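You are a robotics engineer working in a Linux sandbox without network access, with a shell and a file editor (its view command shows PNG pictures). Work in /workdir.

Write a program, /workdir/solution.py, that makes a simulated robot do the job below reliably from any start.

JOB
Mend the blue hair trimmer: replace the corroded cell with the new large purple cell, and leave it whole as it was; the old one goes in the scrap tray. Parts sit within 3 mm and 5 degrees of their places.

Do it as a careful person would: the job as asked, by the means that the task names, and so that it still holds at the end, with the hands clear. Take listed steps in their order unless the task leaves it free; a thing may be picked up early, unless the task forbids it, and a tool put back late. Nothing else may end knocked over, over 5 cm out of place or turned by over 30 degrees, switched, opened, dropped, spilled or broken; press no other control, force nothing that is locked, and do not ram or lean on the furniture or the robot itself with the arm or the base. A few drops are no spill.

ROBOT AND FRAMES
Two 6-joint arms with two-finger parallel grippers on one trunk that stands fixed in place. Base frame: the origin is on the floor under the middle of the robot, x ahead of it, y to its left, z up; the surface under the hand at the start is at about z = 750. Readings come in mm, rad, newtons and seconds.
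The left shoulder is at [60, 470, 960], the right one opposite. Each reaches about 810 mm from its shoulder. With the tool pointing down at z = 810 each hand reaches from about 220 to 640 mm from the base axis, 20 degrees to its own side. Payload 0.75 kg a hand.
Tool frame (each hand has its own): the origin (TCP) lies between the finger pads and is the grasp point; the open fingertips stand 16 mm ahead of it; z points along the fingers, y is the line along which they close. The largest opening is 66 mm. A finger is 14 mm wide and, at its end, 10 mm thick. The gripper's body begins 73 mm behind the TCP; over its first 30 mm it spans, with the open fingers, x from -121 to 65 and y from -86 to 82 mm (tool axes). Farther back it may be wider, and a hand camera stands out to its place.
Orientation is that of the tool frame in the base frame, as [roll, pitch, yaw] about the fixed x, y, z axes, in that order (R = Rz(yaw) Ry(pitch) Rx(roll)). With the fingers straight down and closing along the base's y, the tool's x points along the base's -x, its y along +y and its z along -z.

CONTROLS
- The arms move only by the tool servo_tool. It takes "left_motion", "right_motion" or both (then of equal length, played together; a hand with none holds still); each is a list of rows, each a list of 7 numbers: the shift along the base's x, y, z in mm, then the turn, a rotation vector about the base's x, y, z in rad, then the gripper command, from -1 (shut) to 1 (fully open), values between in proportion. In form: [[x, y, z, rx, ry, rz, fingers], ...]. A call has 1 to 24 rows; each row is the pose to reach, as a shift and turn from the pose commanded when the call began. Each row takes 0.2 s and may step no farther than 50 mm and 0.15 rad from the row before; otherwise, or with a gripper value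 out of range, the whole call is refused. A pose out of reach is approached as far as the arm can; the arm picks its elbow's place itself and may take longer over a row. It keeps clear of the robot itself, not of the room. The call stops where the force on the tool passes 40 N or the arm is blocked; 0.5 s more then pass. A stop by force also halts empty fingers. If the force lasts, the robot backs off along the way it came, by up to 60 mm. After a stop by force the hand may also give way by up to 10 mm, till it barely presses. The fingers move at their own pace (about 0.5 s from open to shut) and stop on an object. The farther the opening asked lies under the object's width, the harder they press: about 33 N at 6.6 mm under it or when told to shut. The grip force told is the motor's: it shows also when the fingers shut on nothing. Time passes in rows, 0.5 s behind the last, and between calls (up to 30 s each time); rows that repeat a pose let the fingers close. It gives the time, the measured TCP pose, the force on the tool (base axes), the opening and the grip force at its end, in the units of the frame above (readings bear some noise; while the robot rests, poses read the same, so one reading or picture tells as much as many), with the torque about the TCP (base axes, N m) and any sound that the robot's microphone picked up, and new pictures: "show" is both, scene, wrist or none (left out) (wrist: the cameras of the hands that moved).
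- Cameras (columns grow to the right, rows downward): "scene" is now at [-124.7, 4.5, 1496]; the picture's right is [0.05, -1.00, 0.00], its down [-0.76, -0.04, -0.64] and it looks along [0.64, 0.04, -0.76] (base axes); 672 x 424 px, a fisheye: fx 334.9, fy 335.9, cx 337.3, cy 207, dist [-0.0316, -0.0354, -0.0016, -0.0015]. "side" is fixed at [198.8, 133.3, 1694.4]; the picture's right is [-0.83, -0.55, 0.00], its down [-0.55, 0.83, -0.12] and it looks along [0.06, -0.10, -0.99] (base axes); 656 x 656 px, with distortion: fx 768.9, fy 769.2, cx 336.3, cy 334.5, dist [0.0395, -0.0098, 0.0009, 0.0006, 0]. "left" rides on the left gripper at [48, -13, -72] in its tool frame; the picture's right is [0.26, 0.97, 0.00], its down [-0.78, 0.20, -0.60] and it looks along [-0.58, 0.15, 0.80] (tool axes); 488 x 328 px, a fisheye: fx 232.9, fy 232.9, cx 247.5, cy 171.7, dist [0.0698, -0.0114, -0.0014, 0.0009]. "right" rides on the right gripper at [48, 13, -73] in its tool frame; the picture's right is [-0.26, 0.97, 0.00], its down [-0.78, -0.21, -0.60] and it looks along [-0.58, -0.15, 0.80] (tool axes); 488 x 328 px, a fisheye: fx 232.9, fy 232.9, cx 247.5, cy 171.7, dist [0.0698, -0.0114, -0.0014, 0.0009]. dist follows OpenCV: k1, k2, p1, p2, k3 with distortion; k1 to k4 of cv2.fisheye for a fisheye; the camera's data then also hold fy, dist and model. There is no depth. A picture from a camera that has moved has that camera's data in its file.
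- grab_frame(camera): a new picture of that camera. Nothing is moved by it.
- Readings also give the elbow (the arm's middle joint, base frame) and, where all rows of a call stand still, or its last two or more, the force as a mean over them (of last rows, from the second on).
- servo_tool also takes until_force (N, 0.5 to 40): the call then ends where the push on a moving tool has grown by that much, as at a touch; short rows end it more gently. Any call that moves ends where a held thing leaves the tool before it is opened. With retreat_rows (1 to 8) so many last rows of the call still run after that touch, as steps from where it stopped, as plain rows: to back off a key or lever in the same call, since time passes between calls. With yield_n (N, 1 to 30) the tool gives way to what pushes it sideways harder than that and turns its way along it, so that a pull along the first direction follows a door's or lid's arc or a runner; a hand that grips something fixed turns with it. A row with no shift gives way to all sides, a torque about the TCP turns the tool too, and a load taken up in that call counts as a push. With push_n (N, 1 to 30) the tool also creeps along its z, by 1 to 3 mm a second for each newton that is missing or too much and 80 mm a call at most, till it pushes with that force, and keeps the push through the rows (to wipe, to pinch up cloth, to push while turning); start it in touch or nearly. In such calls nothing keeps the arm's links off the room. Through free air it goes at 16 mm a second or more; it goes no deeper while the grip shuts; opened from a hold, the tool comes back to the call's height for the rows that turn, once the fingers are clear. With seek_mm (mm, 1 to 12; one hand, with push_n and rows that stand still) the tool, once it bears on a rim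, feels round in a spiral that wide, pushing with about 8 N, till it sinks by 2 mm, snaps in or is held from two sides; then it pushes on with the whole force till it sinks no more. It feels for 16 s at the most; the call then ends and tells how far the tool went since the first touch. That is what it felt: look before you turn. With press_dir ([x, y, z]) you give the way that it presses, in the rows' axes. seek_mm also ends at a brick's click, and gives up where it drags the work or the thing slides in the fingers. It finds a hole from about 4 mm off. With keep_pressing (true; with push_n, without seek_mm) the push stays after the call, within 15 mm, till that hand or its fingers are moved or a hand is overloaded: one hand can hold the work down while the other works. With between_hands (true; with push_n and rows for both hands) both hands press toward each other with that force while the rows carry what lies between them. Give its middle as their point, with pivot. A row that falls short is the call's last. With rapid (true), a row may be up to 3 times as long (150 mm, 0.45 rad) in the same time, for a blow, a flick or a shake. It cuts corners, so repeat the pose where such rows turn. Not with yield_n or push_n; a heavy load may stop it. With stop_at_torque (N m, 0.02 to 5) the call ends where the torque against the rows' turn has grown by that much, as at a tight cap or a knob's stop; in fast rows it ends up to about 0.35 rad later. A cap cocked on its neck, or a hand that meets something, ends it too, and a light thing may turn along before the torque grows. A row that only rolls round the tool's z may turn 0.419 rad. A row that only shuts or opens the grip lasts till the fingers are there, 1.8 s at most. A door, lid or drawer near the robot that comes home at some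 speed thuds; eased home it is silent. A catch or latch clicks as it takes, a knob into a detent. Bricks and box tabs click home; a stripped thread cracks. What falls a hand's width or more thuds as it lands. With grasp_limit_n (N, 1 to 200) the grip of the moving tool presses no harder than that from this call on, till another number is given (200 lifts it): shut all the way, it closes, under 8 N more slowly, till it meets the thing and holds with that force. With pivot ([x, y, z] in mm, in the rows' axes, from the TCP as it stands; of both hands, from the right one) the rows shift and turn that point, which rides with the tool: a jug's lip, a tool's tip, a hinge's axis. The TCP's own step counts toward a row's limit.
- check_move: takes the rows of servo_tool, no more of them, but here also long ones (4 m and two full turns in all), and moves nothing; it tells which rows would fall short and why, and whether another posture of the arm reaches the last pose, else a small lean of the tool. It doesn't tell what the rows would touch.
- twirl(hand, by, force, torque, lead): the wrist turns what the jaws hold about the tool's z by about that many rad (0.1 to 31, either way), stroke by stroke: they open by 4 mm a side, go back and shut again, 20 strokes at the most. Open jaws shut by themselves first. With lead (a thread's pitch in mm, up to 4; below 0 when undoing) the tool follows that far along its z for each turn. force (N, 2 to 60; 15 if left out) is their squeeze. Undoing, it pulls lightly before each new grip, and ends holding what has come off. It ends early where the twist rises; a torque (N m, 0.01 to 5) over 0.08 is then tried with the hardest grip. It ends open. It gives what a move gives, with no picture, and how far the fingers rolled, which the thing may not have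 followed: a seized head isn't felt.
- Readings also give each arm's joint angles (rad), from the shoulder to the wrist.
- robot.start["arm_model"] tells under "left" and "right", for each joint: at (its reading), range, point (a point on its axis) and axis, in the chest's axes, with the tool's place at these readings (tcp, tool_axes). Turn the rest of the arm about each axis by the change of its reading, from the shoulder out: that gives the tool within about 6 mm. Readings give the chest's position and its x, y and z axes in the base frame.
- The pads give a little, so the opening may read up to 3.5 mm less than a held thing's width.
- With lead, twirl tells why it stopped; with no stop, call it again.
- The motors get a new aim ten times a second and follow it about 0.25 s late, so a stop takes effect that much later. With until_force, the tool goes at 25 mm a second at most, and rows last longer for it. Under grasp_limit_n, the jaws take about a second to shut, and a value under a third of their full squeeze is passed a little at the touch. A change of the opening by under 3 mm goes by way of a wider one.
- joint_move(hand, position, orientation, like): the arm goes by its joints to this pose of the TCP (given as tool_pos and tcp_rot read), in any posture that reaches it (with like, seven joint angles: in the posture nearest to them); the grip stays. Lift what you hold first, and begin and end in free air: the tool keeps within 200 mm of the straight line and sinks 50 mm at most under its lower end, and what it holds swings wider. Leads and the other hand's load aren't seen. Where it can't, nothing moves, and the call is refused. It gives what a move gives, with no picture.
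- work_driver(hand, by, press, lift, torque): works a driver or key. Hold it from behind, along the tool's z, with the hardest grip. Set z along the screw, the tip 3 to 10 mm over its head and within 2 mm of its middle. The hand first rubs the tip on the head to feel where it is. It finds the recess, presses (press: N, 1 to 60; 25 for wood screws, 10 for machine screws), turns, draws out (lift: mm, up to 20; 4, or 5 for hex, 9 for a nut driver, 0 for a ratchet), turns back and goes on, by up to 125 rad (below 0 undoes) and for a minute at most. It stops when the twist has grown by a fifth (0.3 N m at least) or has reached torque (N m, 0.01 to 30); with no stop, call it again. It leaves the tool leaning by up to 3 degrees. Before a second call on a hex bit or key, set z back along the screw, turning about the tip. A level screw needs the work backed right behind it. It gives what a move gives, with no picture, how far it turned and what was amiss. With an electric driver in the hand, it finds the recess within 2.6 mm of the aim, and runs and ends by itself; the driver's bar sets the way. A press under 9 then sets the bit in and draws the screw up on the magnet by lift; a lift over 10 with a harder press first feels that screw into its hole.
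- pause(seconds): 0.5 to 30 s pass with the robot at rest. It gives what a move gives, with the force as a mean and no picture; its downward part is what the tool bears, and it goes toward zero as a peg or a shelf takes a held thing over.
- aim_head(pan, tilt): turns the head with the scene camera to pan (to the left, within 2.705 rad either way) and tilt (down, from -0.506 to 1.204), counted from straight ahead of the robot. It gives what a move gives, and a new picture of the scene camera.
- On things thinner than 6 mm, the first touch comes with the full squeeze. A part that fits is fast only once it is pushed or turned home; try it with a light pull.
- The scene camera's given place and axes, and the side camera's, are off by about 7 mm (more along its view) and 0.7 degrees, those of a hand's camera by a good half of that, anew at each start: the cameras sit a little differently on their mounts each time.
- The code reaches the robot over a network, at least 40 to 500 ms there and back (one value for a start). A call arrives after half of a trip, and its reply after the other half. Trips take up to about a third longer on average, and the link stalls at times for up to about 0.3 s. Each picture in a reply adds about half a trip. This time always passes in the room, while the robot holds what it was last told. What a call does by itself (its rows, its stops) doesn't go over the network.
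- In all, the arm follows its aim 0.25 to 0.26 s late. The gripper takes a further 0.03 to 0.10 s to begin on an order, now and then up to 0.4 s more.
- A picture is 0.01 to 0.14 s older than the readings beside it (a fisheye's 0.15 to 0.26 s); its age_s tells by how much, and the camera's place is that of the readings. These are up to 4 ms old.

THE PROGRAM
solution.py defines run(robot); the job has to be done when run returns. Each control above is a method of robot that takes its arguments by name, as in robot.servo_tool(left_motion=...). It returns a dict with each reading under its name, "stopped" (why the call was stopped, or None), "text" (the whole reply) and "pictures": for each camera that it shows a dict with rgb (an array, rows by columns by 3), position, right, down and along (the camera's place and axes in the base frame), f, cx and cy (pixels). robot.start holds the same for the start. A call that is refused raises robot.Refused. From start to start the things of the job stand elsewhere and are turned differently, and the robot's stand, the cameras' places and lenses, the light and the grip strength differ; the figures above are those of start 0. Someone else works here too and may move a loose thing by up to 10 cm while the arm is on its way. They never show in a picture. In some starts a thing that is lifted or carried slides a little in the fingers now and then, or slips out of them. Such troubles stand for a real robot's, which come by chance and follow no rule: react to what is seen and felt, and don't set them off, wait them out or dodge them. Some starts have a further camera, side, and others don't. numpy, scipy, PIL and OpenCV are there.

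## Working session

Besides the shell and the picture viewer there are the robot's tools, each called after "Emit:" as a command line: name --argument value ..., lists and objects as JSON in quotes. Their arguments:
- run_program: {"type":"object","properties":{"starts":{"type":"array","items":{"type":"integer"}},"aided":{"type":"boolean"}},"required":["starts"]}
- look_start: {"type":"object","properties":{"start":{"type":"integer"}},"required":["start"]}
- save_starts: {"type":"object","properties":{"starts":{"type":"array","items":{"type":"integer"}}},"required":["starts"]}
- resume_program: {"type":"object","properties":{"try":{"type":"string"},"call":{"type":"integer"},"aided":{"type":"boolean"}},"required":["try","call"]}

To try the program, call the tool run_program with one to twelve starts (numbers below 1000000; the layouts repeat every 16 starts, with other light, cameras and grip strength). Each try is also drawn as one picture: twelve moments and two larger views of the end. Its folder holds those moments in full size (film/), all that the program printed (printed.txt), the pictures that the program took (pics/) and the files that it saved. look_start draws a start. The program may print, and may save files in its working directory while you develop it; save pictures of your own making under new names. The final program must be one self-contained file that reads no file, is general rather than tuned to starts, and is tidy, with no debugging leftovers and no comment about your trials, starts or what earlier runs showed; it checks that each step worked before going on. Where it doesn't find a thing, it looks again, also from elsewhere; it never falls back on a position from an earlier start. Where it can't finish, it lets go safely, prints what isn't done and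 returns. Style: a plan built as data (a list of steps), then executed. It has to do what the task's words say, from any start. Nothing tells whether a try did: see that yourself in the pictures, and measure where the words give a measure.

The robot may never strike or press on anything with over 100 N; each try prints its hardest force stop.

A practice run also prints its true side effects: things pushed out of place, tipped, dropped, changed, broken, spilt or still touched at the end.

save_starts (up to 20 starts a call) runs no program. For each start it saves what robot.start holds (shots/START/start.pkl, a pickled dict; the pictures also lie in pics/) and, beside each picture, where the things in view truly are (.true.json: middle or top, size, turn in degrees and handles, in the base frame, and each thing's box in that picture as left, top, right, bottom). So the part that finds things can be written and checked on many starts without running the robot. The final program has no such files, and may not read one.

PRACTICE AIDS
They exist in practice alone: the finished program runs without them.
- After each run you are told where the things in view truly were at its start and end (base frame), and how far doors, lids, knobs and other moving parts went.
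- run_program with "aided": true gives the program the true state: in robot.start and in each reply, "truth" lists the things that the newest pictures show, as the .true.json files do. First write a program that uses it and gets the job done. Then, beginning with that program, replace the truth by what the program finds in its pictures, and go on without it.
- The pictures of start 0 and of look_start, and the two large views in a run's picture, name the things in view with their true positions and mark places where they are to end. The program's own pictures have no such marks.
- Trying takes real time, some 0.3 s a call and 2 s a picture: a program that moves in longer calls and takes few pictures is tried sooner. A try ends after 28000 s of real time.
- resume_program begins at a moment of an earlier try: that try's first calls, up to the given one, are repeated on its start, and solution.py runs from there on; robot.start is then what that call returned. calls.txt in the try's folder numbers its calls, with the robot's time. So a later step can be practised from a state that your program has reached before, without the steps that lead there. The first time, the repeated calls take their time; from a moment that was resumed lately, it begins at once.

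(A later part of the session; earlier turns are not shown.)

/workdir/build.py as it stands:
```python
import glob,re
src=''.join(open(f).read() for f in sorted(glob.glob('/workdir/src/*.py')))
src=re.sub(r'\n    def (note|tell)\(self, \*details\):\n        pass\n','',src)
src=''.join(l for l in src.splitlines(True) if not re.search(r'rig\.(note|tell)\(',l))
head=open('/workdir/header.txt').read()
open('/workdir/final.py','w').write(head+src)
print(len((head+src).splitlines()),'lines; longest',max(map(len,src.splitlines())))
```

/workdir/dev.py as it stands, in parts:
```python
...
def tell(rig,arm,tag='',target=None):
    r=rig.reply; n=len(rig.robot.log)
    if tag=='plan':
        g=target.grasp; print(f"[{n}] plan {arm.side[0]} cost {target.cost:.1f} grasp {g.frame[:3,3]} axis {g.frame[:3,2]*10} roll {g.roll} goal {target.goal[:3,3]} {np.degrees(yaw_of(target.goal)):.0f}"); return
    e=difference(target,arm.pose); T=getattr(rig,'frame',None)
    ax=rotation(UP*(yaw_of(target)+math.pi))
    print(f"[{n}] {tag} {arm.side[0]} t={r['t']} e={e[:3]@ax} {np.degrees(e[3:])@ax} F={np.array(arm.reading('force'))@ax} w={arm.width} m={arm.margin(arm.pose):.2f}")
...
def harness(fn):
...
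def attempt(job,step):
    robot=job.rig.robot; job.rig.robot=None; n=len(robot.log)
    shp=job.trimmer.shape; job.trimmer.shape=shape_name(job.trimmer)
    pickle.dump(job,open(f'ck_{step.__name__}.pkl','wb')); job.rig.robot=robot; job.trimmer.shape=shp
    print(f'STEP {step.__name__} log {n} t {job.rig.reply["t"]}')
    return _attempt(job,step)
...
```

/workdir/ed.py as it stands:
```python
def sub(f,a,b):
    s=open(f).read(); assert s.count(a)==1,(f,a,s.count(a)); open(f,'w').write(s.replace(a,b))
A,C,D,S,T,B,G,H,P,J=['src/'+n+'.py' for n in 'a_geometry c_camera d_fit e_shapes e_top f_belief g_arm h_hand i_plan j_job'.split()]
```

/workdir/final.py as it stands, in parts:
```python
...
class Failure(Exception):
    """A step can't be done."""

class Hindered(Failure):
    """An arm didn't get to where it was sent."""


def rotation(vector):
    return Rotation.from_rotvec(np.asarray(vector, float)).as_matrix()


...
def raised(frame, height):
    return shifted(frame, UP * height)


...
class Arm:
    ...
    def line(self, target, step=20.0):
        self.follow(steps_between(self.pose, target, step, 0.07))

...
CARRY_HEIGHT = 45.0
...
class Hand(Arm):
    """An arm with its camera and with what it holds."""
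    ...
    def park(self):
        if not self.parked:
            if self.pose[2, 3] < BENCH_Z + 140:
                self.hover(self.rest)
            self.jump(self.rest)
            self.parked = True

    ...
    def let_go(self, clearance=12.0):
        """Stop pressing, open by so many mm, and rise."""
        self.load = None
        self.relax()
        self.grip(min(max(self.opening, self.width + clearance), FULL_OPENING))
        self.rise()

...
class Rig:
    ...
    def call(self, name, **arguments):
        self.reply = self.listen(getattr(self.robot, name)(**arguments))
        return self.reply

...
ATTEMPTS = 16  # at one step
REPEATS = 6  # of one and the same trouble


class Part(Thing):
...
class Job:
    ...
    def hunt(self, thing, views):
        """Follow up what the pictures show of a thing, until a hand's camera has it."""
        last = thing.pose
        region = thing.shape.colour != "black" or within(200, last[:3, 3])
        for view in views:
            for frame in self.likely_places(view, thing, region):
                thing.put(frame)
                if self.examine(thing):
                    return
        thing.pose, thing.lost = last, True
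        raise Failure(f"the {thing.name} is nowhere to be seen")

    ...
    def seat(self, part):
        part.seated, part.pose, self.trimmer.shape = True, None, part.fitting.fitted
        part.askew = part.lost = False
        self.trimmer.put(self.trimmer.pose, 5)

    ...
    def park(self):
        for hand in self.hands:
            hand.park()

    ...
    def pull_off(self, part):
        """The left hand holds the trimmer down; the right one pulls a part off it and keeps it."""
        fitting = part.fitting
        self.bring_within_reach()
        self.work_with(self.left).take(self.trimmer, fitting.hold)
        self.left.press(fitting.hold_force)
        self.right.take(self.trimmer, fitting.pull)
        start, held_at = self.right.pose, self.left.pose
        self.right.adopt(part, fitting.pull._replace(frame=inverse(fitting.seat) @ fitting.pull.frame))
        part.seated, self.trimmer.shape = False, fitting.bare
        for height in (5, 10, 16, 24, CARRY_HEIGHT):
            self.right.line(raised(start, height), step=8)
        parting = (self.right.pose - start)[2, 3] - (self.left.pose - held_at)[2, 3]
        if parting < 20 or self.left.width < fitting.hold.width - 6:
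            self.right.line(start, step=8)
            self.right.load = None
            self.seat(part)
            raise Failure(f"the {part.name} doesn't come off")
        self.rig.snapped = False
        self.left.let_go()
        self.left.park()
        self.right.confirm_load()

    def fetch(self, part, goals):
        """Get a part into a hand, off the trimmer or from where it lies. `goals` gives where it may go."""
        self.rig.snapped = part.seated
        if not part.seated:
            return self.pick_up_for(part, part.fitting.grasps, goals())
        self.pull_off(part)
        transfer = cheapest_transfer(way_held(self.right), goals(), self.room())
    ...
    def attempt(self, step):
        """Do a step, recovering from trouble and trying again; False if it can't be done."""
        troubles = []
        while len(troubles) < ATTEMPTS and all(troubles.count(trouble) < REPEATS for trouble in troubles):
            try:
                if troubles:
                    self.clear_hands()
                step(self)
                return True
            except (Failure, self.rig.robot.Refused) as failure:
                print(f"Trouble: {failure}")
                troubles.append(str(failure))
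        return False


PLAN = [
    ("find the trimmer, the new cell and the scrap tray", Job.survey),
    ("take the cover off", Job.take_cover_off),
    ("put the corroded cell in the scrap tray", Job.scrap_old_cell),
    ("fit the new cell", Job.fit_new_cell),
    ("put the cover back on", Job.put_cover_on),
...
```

```bash
cd /workdir && python - <<'E'
from ed import *
sub(A,'''class Hindered(Failure):
    """An arm didn't get to where it was sent."""
''','''class Hindered(Failure):
    """An arm didn't get to where it was sent."""


class Missing(Failure):
    """A search from every viewpoint hasn't found a thing."""
''')
sub(J,"REPEATS = 6  # of one and the same trouble\n","REPEATS = 6  # of one and the same trouble\nSEARCHES = 3  # that find nothing\n")
sub(J,'raise Failure(f"the {thing.name} is nowhere to be seen")','raise Missing(f"the {thing.name} is nowhere to be seen")')
sub(J,'''                troubles.append(str(failure))
''','''                troubles.append(str(failure))
                if isinstance(failure, Missing) and troubles.count(str(failure)) == SEARCHES:
                    break
''')
sub(J,'''        for height in (5, 10, 16, 24, CARRY_HEIGHT):
            self.right.line(raised(start, height), step=8)
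            self.rig.tell(self.right, f"pull {height}", start)
        parting = (self.right.pose - start)[2, 3] - (self.left.pose - held_at)[2, 3]
        if parting < 20 or self.left.width < fitting.hold.width - 6:
            self.right.line(start, step=8)
            self.right.load = None
            self.seat(part)
            raise Failure(f"the {part.name} doesn't come off")
''','''        try:
            for height in (5, 10, 16, 24, CARRY_HEIGHT):
                self.right.line(raised(start, height), step=8)
                self.rig.tell(self.right, f"pull {height}", start)
        except Failure:
            if self.left.width > fitting.hold.width - 6:
                raise
        hold_lost = self.left.width <= fitting.hold.width - 6
        parting = (self.right.pose - start)[2, 3] - (self.left.pose - held_at)[2, 3]
        if hold_lost or parting < 20:
            self.right.load = None
            self.seat(part)
            if hold_lost:
                self.trimmer.lost = True
                self.left.let_go()
                self.left.park()
            self.right.line(start, step=8)
            raise Failure(f"the {part.name} doesn't come off")
''')
E
cat > solution.py <<'E'
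import sys; sys.path.insert(0,'/workdir')
import dev
from dev import *
_pull=Job.pull_off; weak={}
def limit(hand,n):
    hand.rig.call('servo_tool',left_motion=[[0,0,0,0,0,0,float(2*hand.opening/66-1)]]*3,grasp_limit_n=n)
_press=Hand.press
def press(hand,force):
    _press(hand,force)
    if weak.pop('now',False): limit(hand,3); weak['on']=True
Hand.press=press
def pull(job,part):
    if part.name not in weak: weak[part.name]=1; weak['now']=True
    try: return _pull(job,part)
    finally:
        if weak.pop('on',False): limit(job.left,200)
Job.pull_off=pull
def go(px):
    job=Job(px)
    for name,step in PLAN[:3]:
        if not job.attempt(step): print('Not done',name); return
    job.park(); print('Done drill')
dev.LIMIT=1
run=dev.harness(go)
E
python build.py
```

```text
1957 lines; longest 119
```

Emit:
run_program --starts '[163,158,164]' --aided true

```text
start 163: the program ran to its end; ended at 636 s after 258 calls; force stops 0; side effects: none; picture: runs/061_start163/film.png
truly, at the start (base frame, mm): large trimmer shell middle [363.0, 41.0, 764.0], turned -57.0 degrees; large purple cell middle [230.0, 123.0, 759.0], turned 3.0 degrees; blue trimmer cover middle [373.0, 27.0, 769.0], turned -57.0 degrees; scrap tray top [280.0, -185.0, 754.0], turned -90.0 degrees; new parts tray middle [275.0, 220.0, 756.0], turned -90.0 degrees; scrap tray middle [280.0, -185.0, 762.0], turned -90.0 degrees; cell charger plug middle [525.0, 327.0, 806.0], turned 0.0 degrees; charger button middle [558.0, 120.0, 775.0], slid to -0.0 (shut 0.0, open 1.0); cell charger cord middle [534.0, 235.0, 757.0]; battery cell middle [505.0, -80.0, 759.0], turned 180.0 degrees; battery cell middle [505.0, -38.0, 759.0], turned 180.0 degrees; battery cell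 middle [505.0, 4.0, 759.0], turned 180.0 degrees; spare cell tray middle [505.0, -40.0, 754.0], turned 90.0 degrees; cell charger middle [570.0, 90.0, 768.0], turned -90.0 degrees; flux brush middle [468.0, -253.0, 754.0], turned -92.0 degrees; brass wool pot middle [534.0, -168.0, 766.0], turned 90.0 degrees
truly, at the end (base frame, mm): large trimmer shell middle [347.0, -605.0, 764.0], turned 107.0 degrees; large purple cell middle [230.0, 123.0, 759.0], turned 3.0 degrees; blue trimmer cover middle [342.0, -588.0, 769.0], turned 107.0 degrees; scrap tray top [280.0, -185.0, 754.0], turned -90.0 degrees; brass wool pot middle [534.0, -168.0, 766.0], turned 90.0 degrees; flux tin lid middle [534.0, -248.0, 768.0], turned 90.0 degrees; flux tin middle [534.0, -248.0, 761.0], turned 90.0 degrees; soldering iron button middle [604.0, -218.0, 794.0], slid to -0.0 (shut 0.0, open 1.0); flux brush middle [468.0, -253.0, 754.0], turned -92.0 degrees; cordless soldering iron middle [604.0, -200.0, 784.0], turned 90.0 degrees; battery cell middle [505.0, -80.0, 759.0], turned 180.0 degrees; soldering iron stand middle [604.0, -228.0, 770.0], turned 90.0 degrees; battery cell middle [505.0, -38.0, 759.0], turned 180.0 degrees; spare cell tray middle [505.0, -40.0, 754.0], turned 90.0 degrees; computer mouse middle [535.0, -350.0, 772.0], turned 174.0 degrees; battery cell middle [505.0, 4.0, 759.0], turned 180.0 degrees
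truly, parts that move: charger button slides from 0 (shut) to 1 (open) mm: -0 at the start, -0 to -0 on the way, -0 at the end; contact cleaner nozzle slides from 0 (shut) to 3 (open) mm: -0 at the start, -0 to -0 on the way, -0 at the end; cell charger spring contact slides from -1 (shut) to 2 (open) mm: -0.6 at the start, -0.6 to -0.6 on the way, -0.6 at the end; cell tester spring contact slides from -1 (shut) to 2 (open) mm: -0.6 at the start, -0.6 to -0.6 on the way, -0.6 at the end; combination pliers handle turns from 0 (shut) to 28 (open) degrees: 0 at the start, 0 to 0 on the way, 0 at the end; bit case lid turns from 0 (shut) to 115 (open) degrees: -0 at the start, -0 to -0 on the way, -0 at the end; right case latch turns from 0 (shut) to 80 (open) degrees: -0 at the start, -0 to -0 on the way, -0 at the end; soldering iron button slides from 0 (shut) to 1 (open) mm: -0 at the start, -0 to -0 on the way, -0 at the end
Trouble: stopped in row 5 (left hand): the held thing left the tool; the commanded pose is now the measured on
Trouble: stopped in row 4 (left hand): the held thing left the tool; the commanded pose is now the measured on
Trouble: something is in the way of the cover x4
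Trouble: the trimmer isn't where it was
END calls 258 t 636.1 real 1221 cpu 224
 "/workdir/dev.py", line 68, in attempt
    return _attempt(job,step)
  File "/workdir/src/j_job.py", line 480, in attempt
    step(self)
    ~~~~^^^^^^
  File "/workdir/src/j_job.py", line 428, in scrap_old_cell
    self.need(self.old_cell, self.tray, self.trimmer)
    ~~~~~~~~~^^^^^^^^^^^^^^^^^^^^^^^^^^^^^^^^^^^^^^^^
  File "/workdir/src/j_job.py", line 99, in need
    self.hunt(thing, self.viewpoints())
    ~~~~~~~~~^^^^^^^^^^^^^^^^^^^^^^^^^^
  File "/workdir/dev.py", line 222, in hunt
    if _HUNTS[0]>=LIMIT: raise RuntimeError('three hopeless hunts: '+thing.name)
                         ^^^^^^^^^^^^^^^^^^^^^^^^^^^^^^^^^^^^^^^^^^^^^^^^^^^^^^^
RuntimeError: three hopeless hunts: trimmer

start 158: the program ran to its end; ended at 571 s after 202 calls; force stops 0; side effects: none; picture: runs/061_start158/film.png
truly, at the start (base frame, mm): large trimmer shell middle [427.0, 4.0, 764.0], turned -103.0 degrees; large purple cell middle [542.0, -110.0, 759.0], turned 77.0 degrees; blue trimmer cover middle [423.0, -12.0, 769.0], turned -103.0 degrees; scrap tray top [430.0, -235.0, 754.0], turned -90.0 degrees; new parts tray middle [425.0, 170.0, 756.0], turned -90.0 degrees; scrap tray middle [430.0, -235.0, 762.0], turned -90.0 degrees; battery cell middle [655.0, -46.0, 759.0], turned 180.0 degrees; cell charger plug middle [675.0, 277.0, 806.0], turned 0.0 degrees; cell charger cord middle [684.0, 185.0, 757.0]; battery cell middle [655.0, -88.0, 759.0], turned 180.0 degrees; spare cell tray middle [655.0, -90.0, 754.0], turned 90.0 degrees
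truly, at the end (base frame, mm): large trimmer shell middle [569.0, -345.0, 764.0], turned -82.0 degrees; large purple cell middle [545.0, -110.0, 759.0], turned 77.0 degrees; blue trimmer cover middle [571.0, -362.0, 769.0], turned -82.0 degrees; scrap tray top [430.0, -235.0, 754.0], turned -90.0 degrees; new parts tray middle [425.0, 170.0, 756.0], turned -90.0 degrees; scrap tray middle [430.0, -235.0, 762.0], turned -90.0 degrees; battery cell middle [655.0, -46.0, 759.0], turned 180.0 degrees; battery cell middle [655.0, -88.0, 759.0], turned 180.0 degrees; spare cell tray middle [655.0, -90.0, 754.0], turned 90.0 degrees; battery cell middle [655.0, -130.0, 759.0], turned 180.0 degrees; cell charger middle [720.0, 40.0, 768.0], turned -90.0 degrees; brass wool pot middle [684.0, -218.0, 766.0], turned 90.0 degrees; cell charger cord middle [684.0, 185.0, 757.0]
truly, parts that move: contact cleaner nozzle slides from 0 (shut) to 3 (open) mm: -0 at the start, -0 to -0 on the way, -0 at the end; cell charger spring contact slides from -1 (shut) to 2 (open) mm: -0.6 at the start, -0.6 to -0.6 on the way, -0.6 at the end; charger button slides from 0 (shut) to 1 (open) mm: -0 at the start, -0 to -0 on the way, -0 at the end; soldering iron button slides from 0 (shut) to 1 (open) mm: -0 at the start, -0 to -0 on the way, -0 at the end; combination pliers handle turns from 0 (shut) to 28 (open) degrees: 0 at the start, 0 to 0 on the way, 0 at the end; cell tester spring contact slides from -1 (shut) to 2 (open) mm: -0.6 at the start, -0.6 to -0.6 on the way, -0.6 at the end
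Trouble: stopped in row 4 (left hand): the held thing left the tool; the commanded pose is now the measured on
Trouble: a pose is out of reach
Trouble: something is in the way of the cover x4
Trouble: the trimmer isn't where it was
END calls 202 t 570.9 real 1080 cpu 207
 "/workdir/dev.py", line 68, in attempt
    return _attempt(job,step)
  File "/workdir/src/j_job.py", line 480, in attempt
    step(self)
    ~~~~^^^^^^
  File "/workdir/src/j_job.py", line 428, in scrap_old_cell
    self.need(self.old_cell, self.tray, self.trimmer)
    ~~~~~~~~~^^^^^^^^^^^^^^^^^^^^^^^^^^^^^^^^^^^^^^^^
  File "/workdir/src/j_job.py", line 99, in need
    self.hunt(thing, self.viewpoints())
    ~~~~~~~~~^^^^^^^^^^^^^^^^^^^^^^^^^^
  File "/workdir/dev.py", line 222, in hunt
    if _HUNTS[0]>=LIMIT: raise RuntimeError('three hopeless hunts: '+thing.name)
                         ^^^^^^^^^^^^^^^^^^^^^^^^^^^^^^^^^^^^^^^^^^^^^^^^^^^^^^^
RuntimeError: three hopeless hunts: trimmer

start 164: the program ran to its end; ended at 323 s after 124 calls; force stops 0; side effects: none; picture: runs/061_start164/film.png
truly, at the start (base frame, mm): large trimmer shell middle [353.0, 22.0, 764.0], turned -104.0 degrees; large purple cell middle [251.0, -60.0, 759.0], turned 76.0 degrees; blue trimmer cover middle [349.0, 5.0, 769.0], turned -104.0 degrees; scrap tray top [280.0, -185.0, 754.0], turned -90.0 degrees; scrap tray middle [280.0, -185.0, 762.0], turned -90.0 degrees; new parts tray middle [275.0, 220.0, 756.0], turned -90.0 degrees; flux brush middle [468.0, -253.0, 754.0], turned -92.0 degrees; battery cell middle [505.0, 4.0, 759.0], turned -180.0 degrees; flux tin lid middle [534.0, -248.0, 768.0], turned 90.0 degrees; brass wool pot middle [534.0, -168.0, 766.0], turned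 90.0 degrees; flux tin middle [534.0, -248.0, 761.0], turned 90.0 degrees; battery cell middle [505.0, -38.0, 759.0], turned -180.0 degrees; spare cell tray middle [505.0, -40.0, 754.0], turned 90.0 degrees; cell charger middle [570.0, 90.0, 768.0], turned -90.0 degrees; battery cell middle [505.0, -80.0, 759.0], turned -180.0 degrees; computer mouse middle [535.0, -350.0, 772.0], turned 174.0 degrees
truly, at the end (base frame, mm): large trimmer shell middle [432.0, -12.0, 764.0], turned -94.0 degrees; large purple cell middle [251.0, -60.0, 759.0], turned 76.0 degrees; blue trimmer cover middle [431.0, -29.0, 769.0], turned -94.0 degrees; scrap tray top [280.0, -185.0, 754.0], turned -90.0 degrees; scrap tray middle [280.0, -185.0, 762.0], turned -90.0 degrees; stubby screwdriver middle [468.0, -410.0, 766.0], turned 95.0 degrees; new parts tray middle [275.0, 220.0, 756.0], turned -90.0 degrees; contact cleaner can middle [534.0, -508.0, 853.0], turned 90.0 degrees; flux brush middle [468.0, -253.0, 754.0], turned -92.0 degrees; computer mouse middle [535.0, -350.0, 772.0], turned 174.0 degrees; clear tape roll middle [532.0, -448.0, 762.0], turned 90.0 degrees; battery cell middle [505.0, -38.0, 759.0], turned -180.0 degrees; battery cell middle [505.0, -80.0, 759.0], turned -180.0 degrees; spare cell tray middle [505.0, -40.0, 754.0], turned 90.0 degrees; battery cell middle [505.0, 4.0, 759.0], turned -180.0 degrees; flux tin lid middle [534.0, -248.0, 768.0], turned 90.0 degrees
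truly, parts that move: soldering iron button slides from 0 (shut) to 1 (open) mm: -0 at the start, -0 to -0 on the way, -0 at the end; contact cleaner nozzle slides from 0 (shut) to 3 (open) mm: -0 at the start, -0 to -0 on the way, -0 at the end; charger button slides from 0 (shut) to 1 (open) mm: -0 at the start, -0 to -0 on the way, -0 at the end; cell charger spring contact slides from -1 (shut) to 2 (open) mm: -0.6 at the start, -0.6 to -0.6 on the way, -0.6 at the end; cell tester spring contact slides from -1 (shut) to 2 (open) mm: -0.6 at the start, -0.6 to -0.6 on the way, -0.6 at the end; combination pliers handle turns from 0 (shut) to 28 (open) degrees: 0 at the start, 0 to 0 on the way, 0 at the end
Trouble: stopped in row 3 (left hand): the held thing left the tool; the commanded pose is now the measured on
Trouble: something is in the way of the cover x2
Trouble: the trimmer isn't where it was
END calls 124 t 322.7 real 689 cpu 107
 "/workdir/dev.py", line 68, in attempt
    return _attempt(job,step)
  File "/workdir/src/j_job.py", line 480, in attempt
    step(self)
    ~~~~^^^^^^
  File "/workdir/src/j_job.py", line 428, in scrap_old_cell
    self.need(self.old_cell, self.tray, self.trimmer)
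    ~~~~~~~~~^^^^^^^^^^^^^^^^^^^^^^^^^^^^^^^^^^^^^^^^
  File "/workdir/src/j_job.py", line 99, in need
    self.hunt(thing, self.viewpoints())
    ~~~~~~~~~^^^^^^^^^^^^^^^^^^^^^^^^^^
  File "/workdir/dev.py", line 222, in hunt
    if _HUNTS[0]>=LIMIT: raise RuntimeError('three hopeless hunts: '+thing.name)
                         ^^^^^^^^^^^^^^^^^^^^^^^^^^^^^^^^^^^^^^^^^^^^^^^^^^^^^^^
RuntimeError: three hopeless hunts: trimmer
```

```bash
cd /workdir && cp bak/final_0420.py solution.py; for s in 163 158 164; do echo == $s; grep -E "pull 45|!!|Trouble|STEP" runs/061_start$s/out.txt | cut -c1-170; done
```

```text
== 163
STEP survey log 0 t 0.0
STEP take_cover_off log 6 t 11.3
[73] !! t=101.8 ['stopped in row 5 (left hand): the held thing left the tool; the commanded pose is now the measured one']
Trouble: stopped in row 5 (left hand): the held thing left the tool; the commanded pose is now the measured one
[78] !! t=108.6 ['stopped in row 4 (left hand): the held thing left the tool; the commanded pose is now the measured one']
Trouble: stopped in row 4 (left hand): the held thing left the tool; the commanded pose is now the measured one
Trouble: something is in the way of the cover
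Trouble: something is in the way of the cover
Trouble: something is in the way of the cover
Trouble: something is in the way of the cover
STEP scrap_old_cell log 159 t 267.0
Trouble: the trimmer isn't where it was
== 158
STEP survey log 0 t 0.0
STEP take_cover_off log 6 t 11.3
[42] pull 45.0 r t=63.6 e=[ 2.7 -0.4 36.6] [-0.5 -1.1  0.2] F=[-3.8  3.3 -4.3] w=44.9 m=0.37
[43] !! t=64.9 ['stopped in row 4 (left hand): the held thing left the tool; the commanded pose is now the measured one']
Trouble: stopped in row 4 (left hand): the held thing left the tool; the commanded pose is now the measured one
Trouble: a pose is out of reach
Trouble: something is in the way of the cover
Trouble: something is in the way of the cover
Trouble: something is in the way of the cover
Trouble: something is in the way of the cover
STEP scrap_old_cell log 92 t 156.7
Trouble: the trimmer isn't where it was
== 164
STEP survey log 0 t 0.0
STEP take_cover_off log 6 t 10.9
[36] !! t=60.2 ['stopped in row 3 (left hand): the held thing left the tool; the commanded pose is now the measured one']
Trouble: stopped in row 3 (left hand): the held thing left the tool; the commanded pose is now the measured one
Trouble: something is in the way of the cover
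Trouble: something is in the way of the cover
STEP scrap_old_cell log 76 t 132.5
Trouble: the trimmer isn't where it was
[124] !! t=322.7 ["left hand out of reach, approached as far as the arm can: row 16 (row 16: the arm would meet the robot's body; short by 3.0 mm and 0.07 rad)"]
```

```bash
cd /workdir && cp -r src bak/src_unverified && cp bak/final_0420.py final.py && cmp solution.py runs/059_start167/solution.py && cmp solution.py runs/058_start144/solution.py && echo same-as-run && python - <<'E'
import cv2, numpy as np, glob
rows=[]
def crop(f,label):
    im=cv2.imread(f); h,w=im.shape[:2]
    im=cv2.resize(im[int(h*.22):int(h*.66),int(w*.3):int(w*.68)],(216,158),interpolation=cv2.INTER_AREA)
    cv2.putText(im,label,(3,12),0,0.42,(0,255,0),1); return im
for s in (160,167):
    ims=[crop(f,f'{s} '+f.split('_')[-1][:-4]) for f in sorted(glob.glob(f'runs/059_start{s}/film/*.png'))[:12]]
    rows+=[np.hstack(ims[:6]),np.hstack(ims[6:12])]
ims=[crop(sorted(glob.glob(f'runs/059_start{s}/film/*.png'))[11],f'{s} end') for s in range(156,168)]
rows+=[np.hstack(ims[:6]),np.hstack(ims[6:12])]
cv2.imwrite('/tmp/m.png',np.vstack(rows))
E
```

```text
same-as-run
```

View /tmp/m.png

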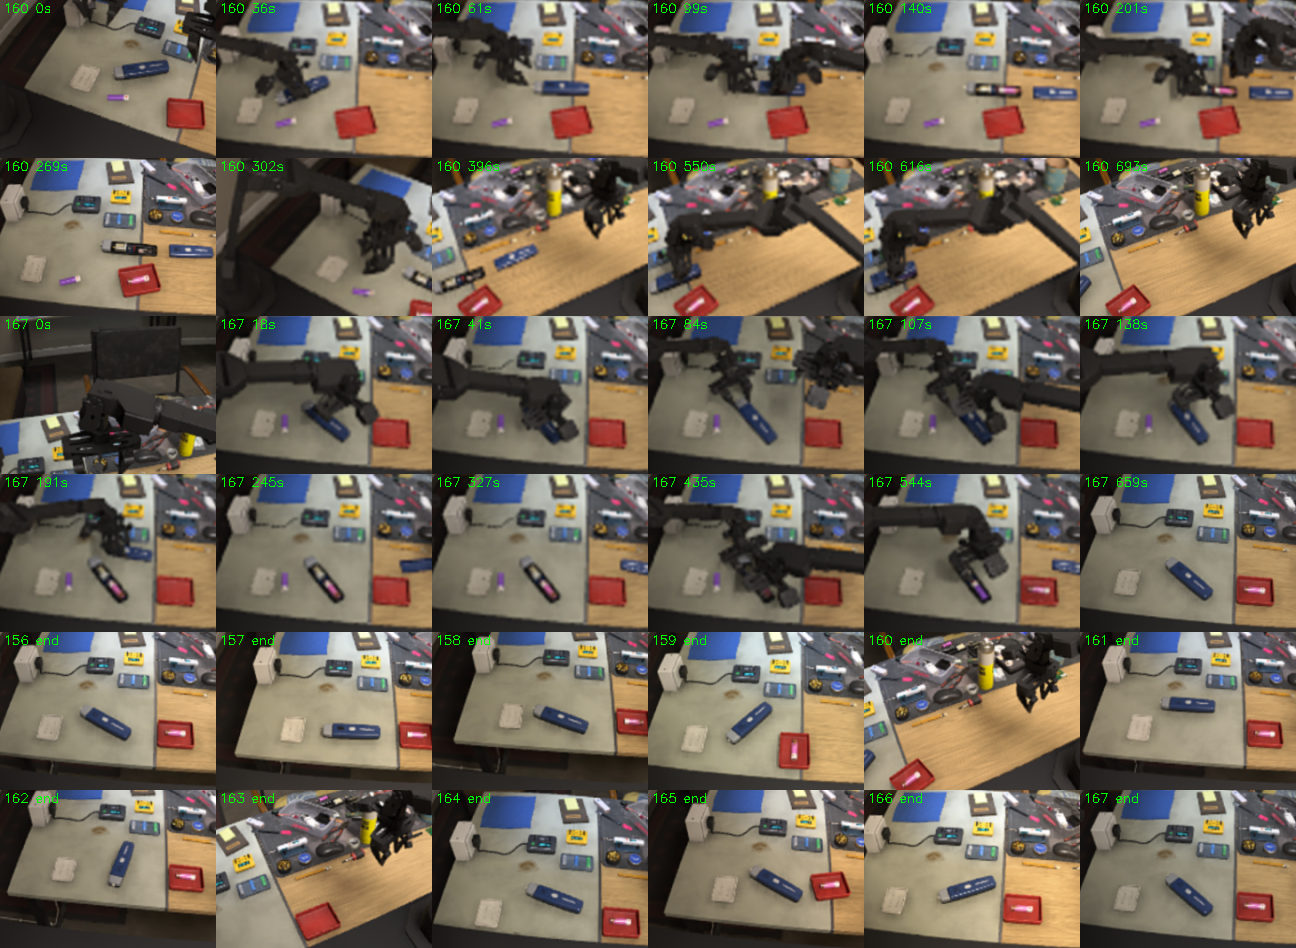

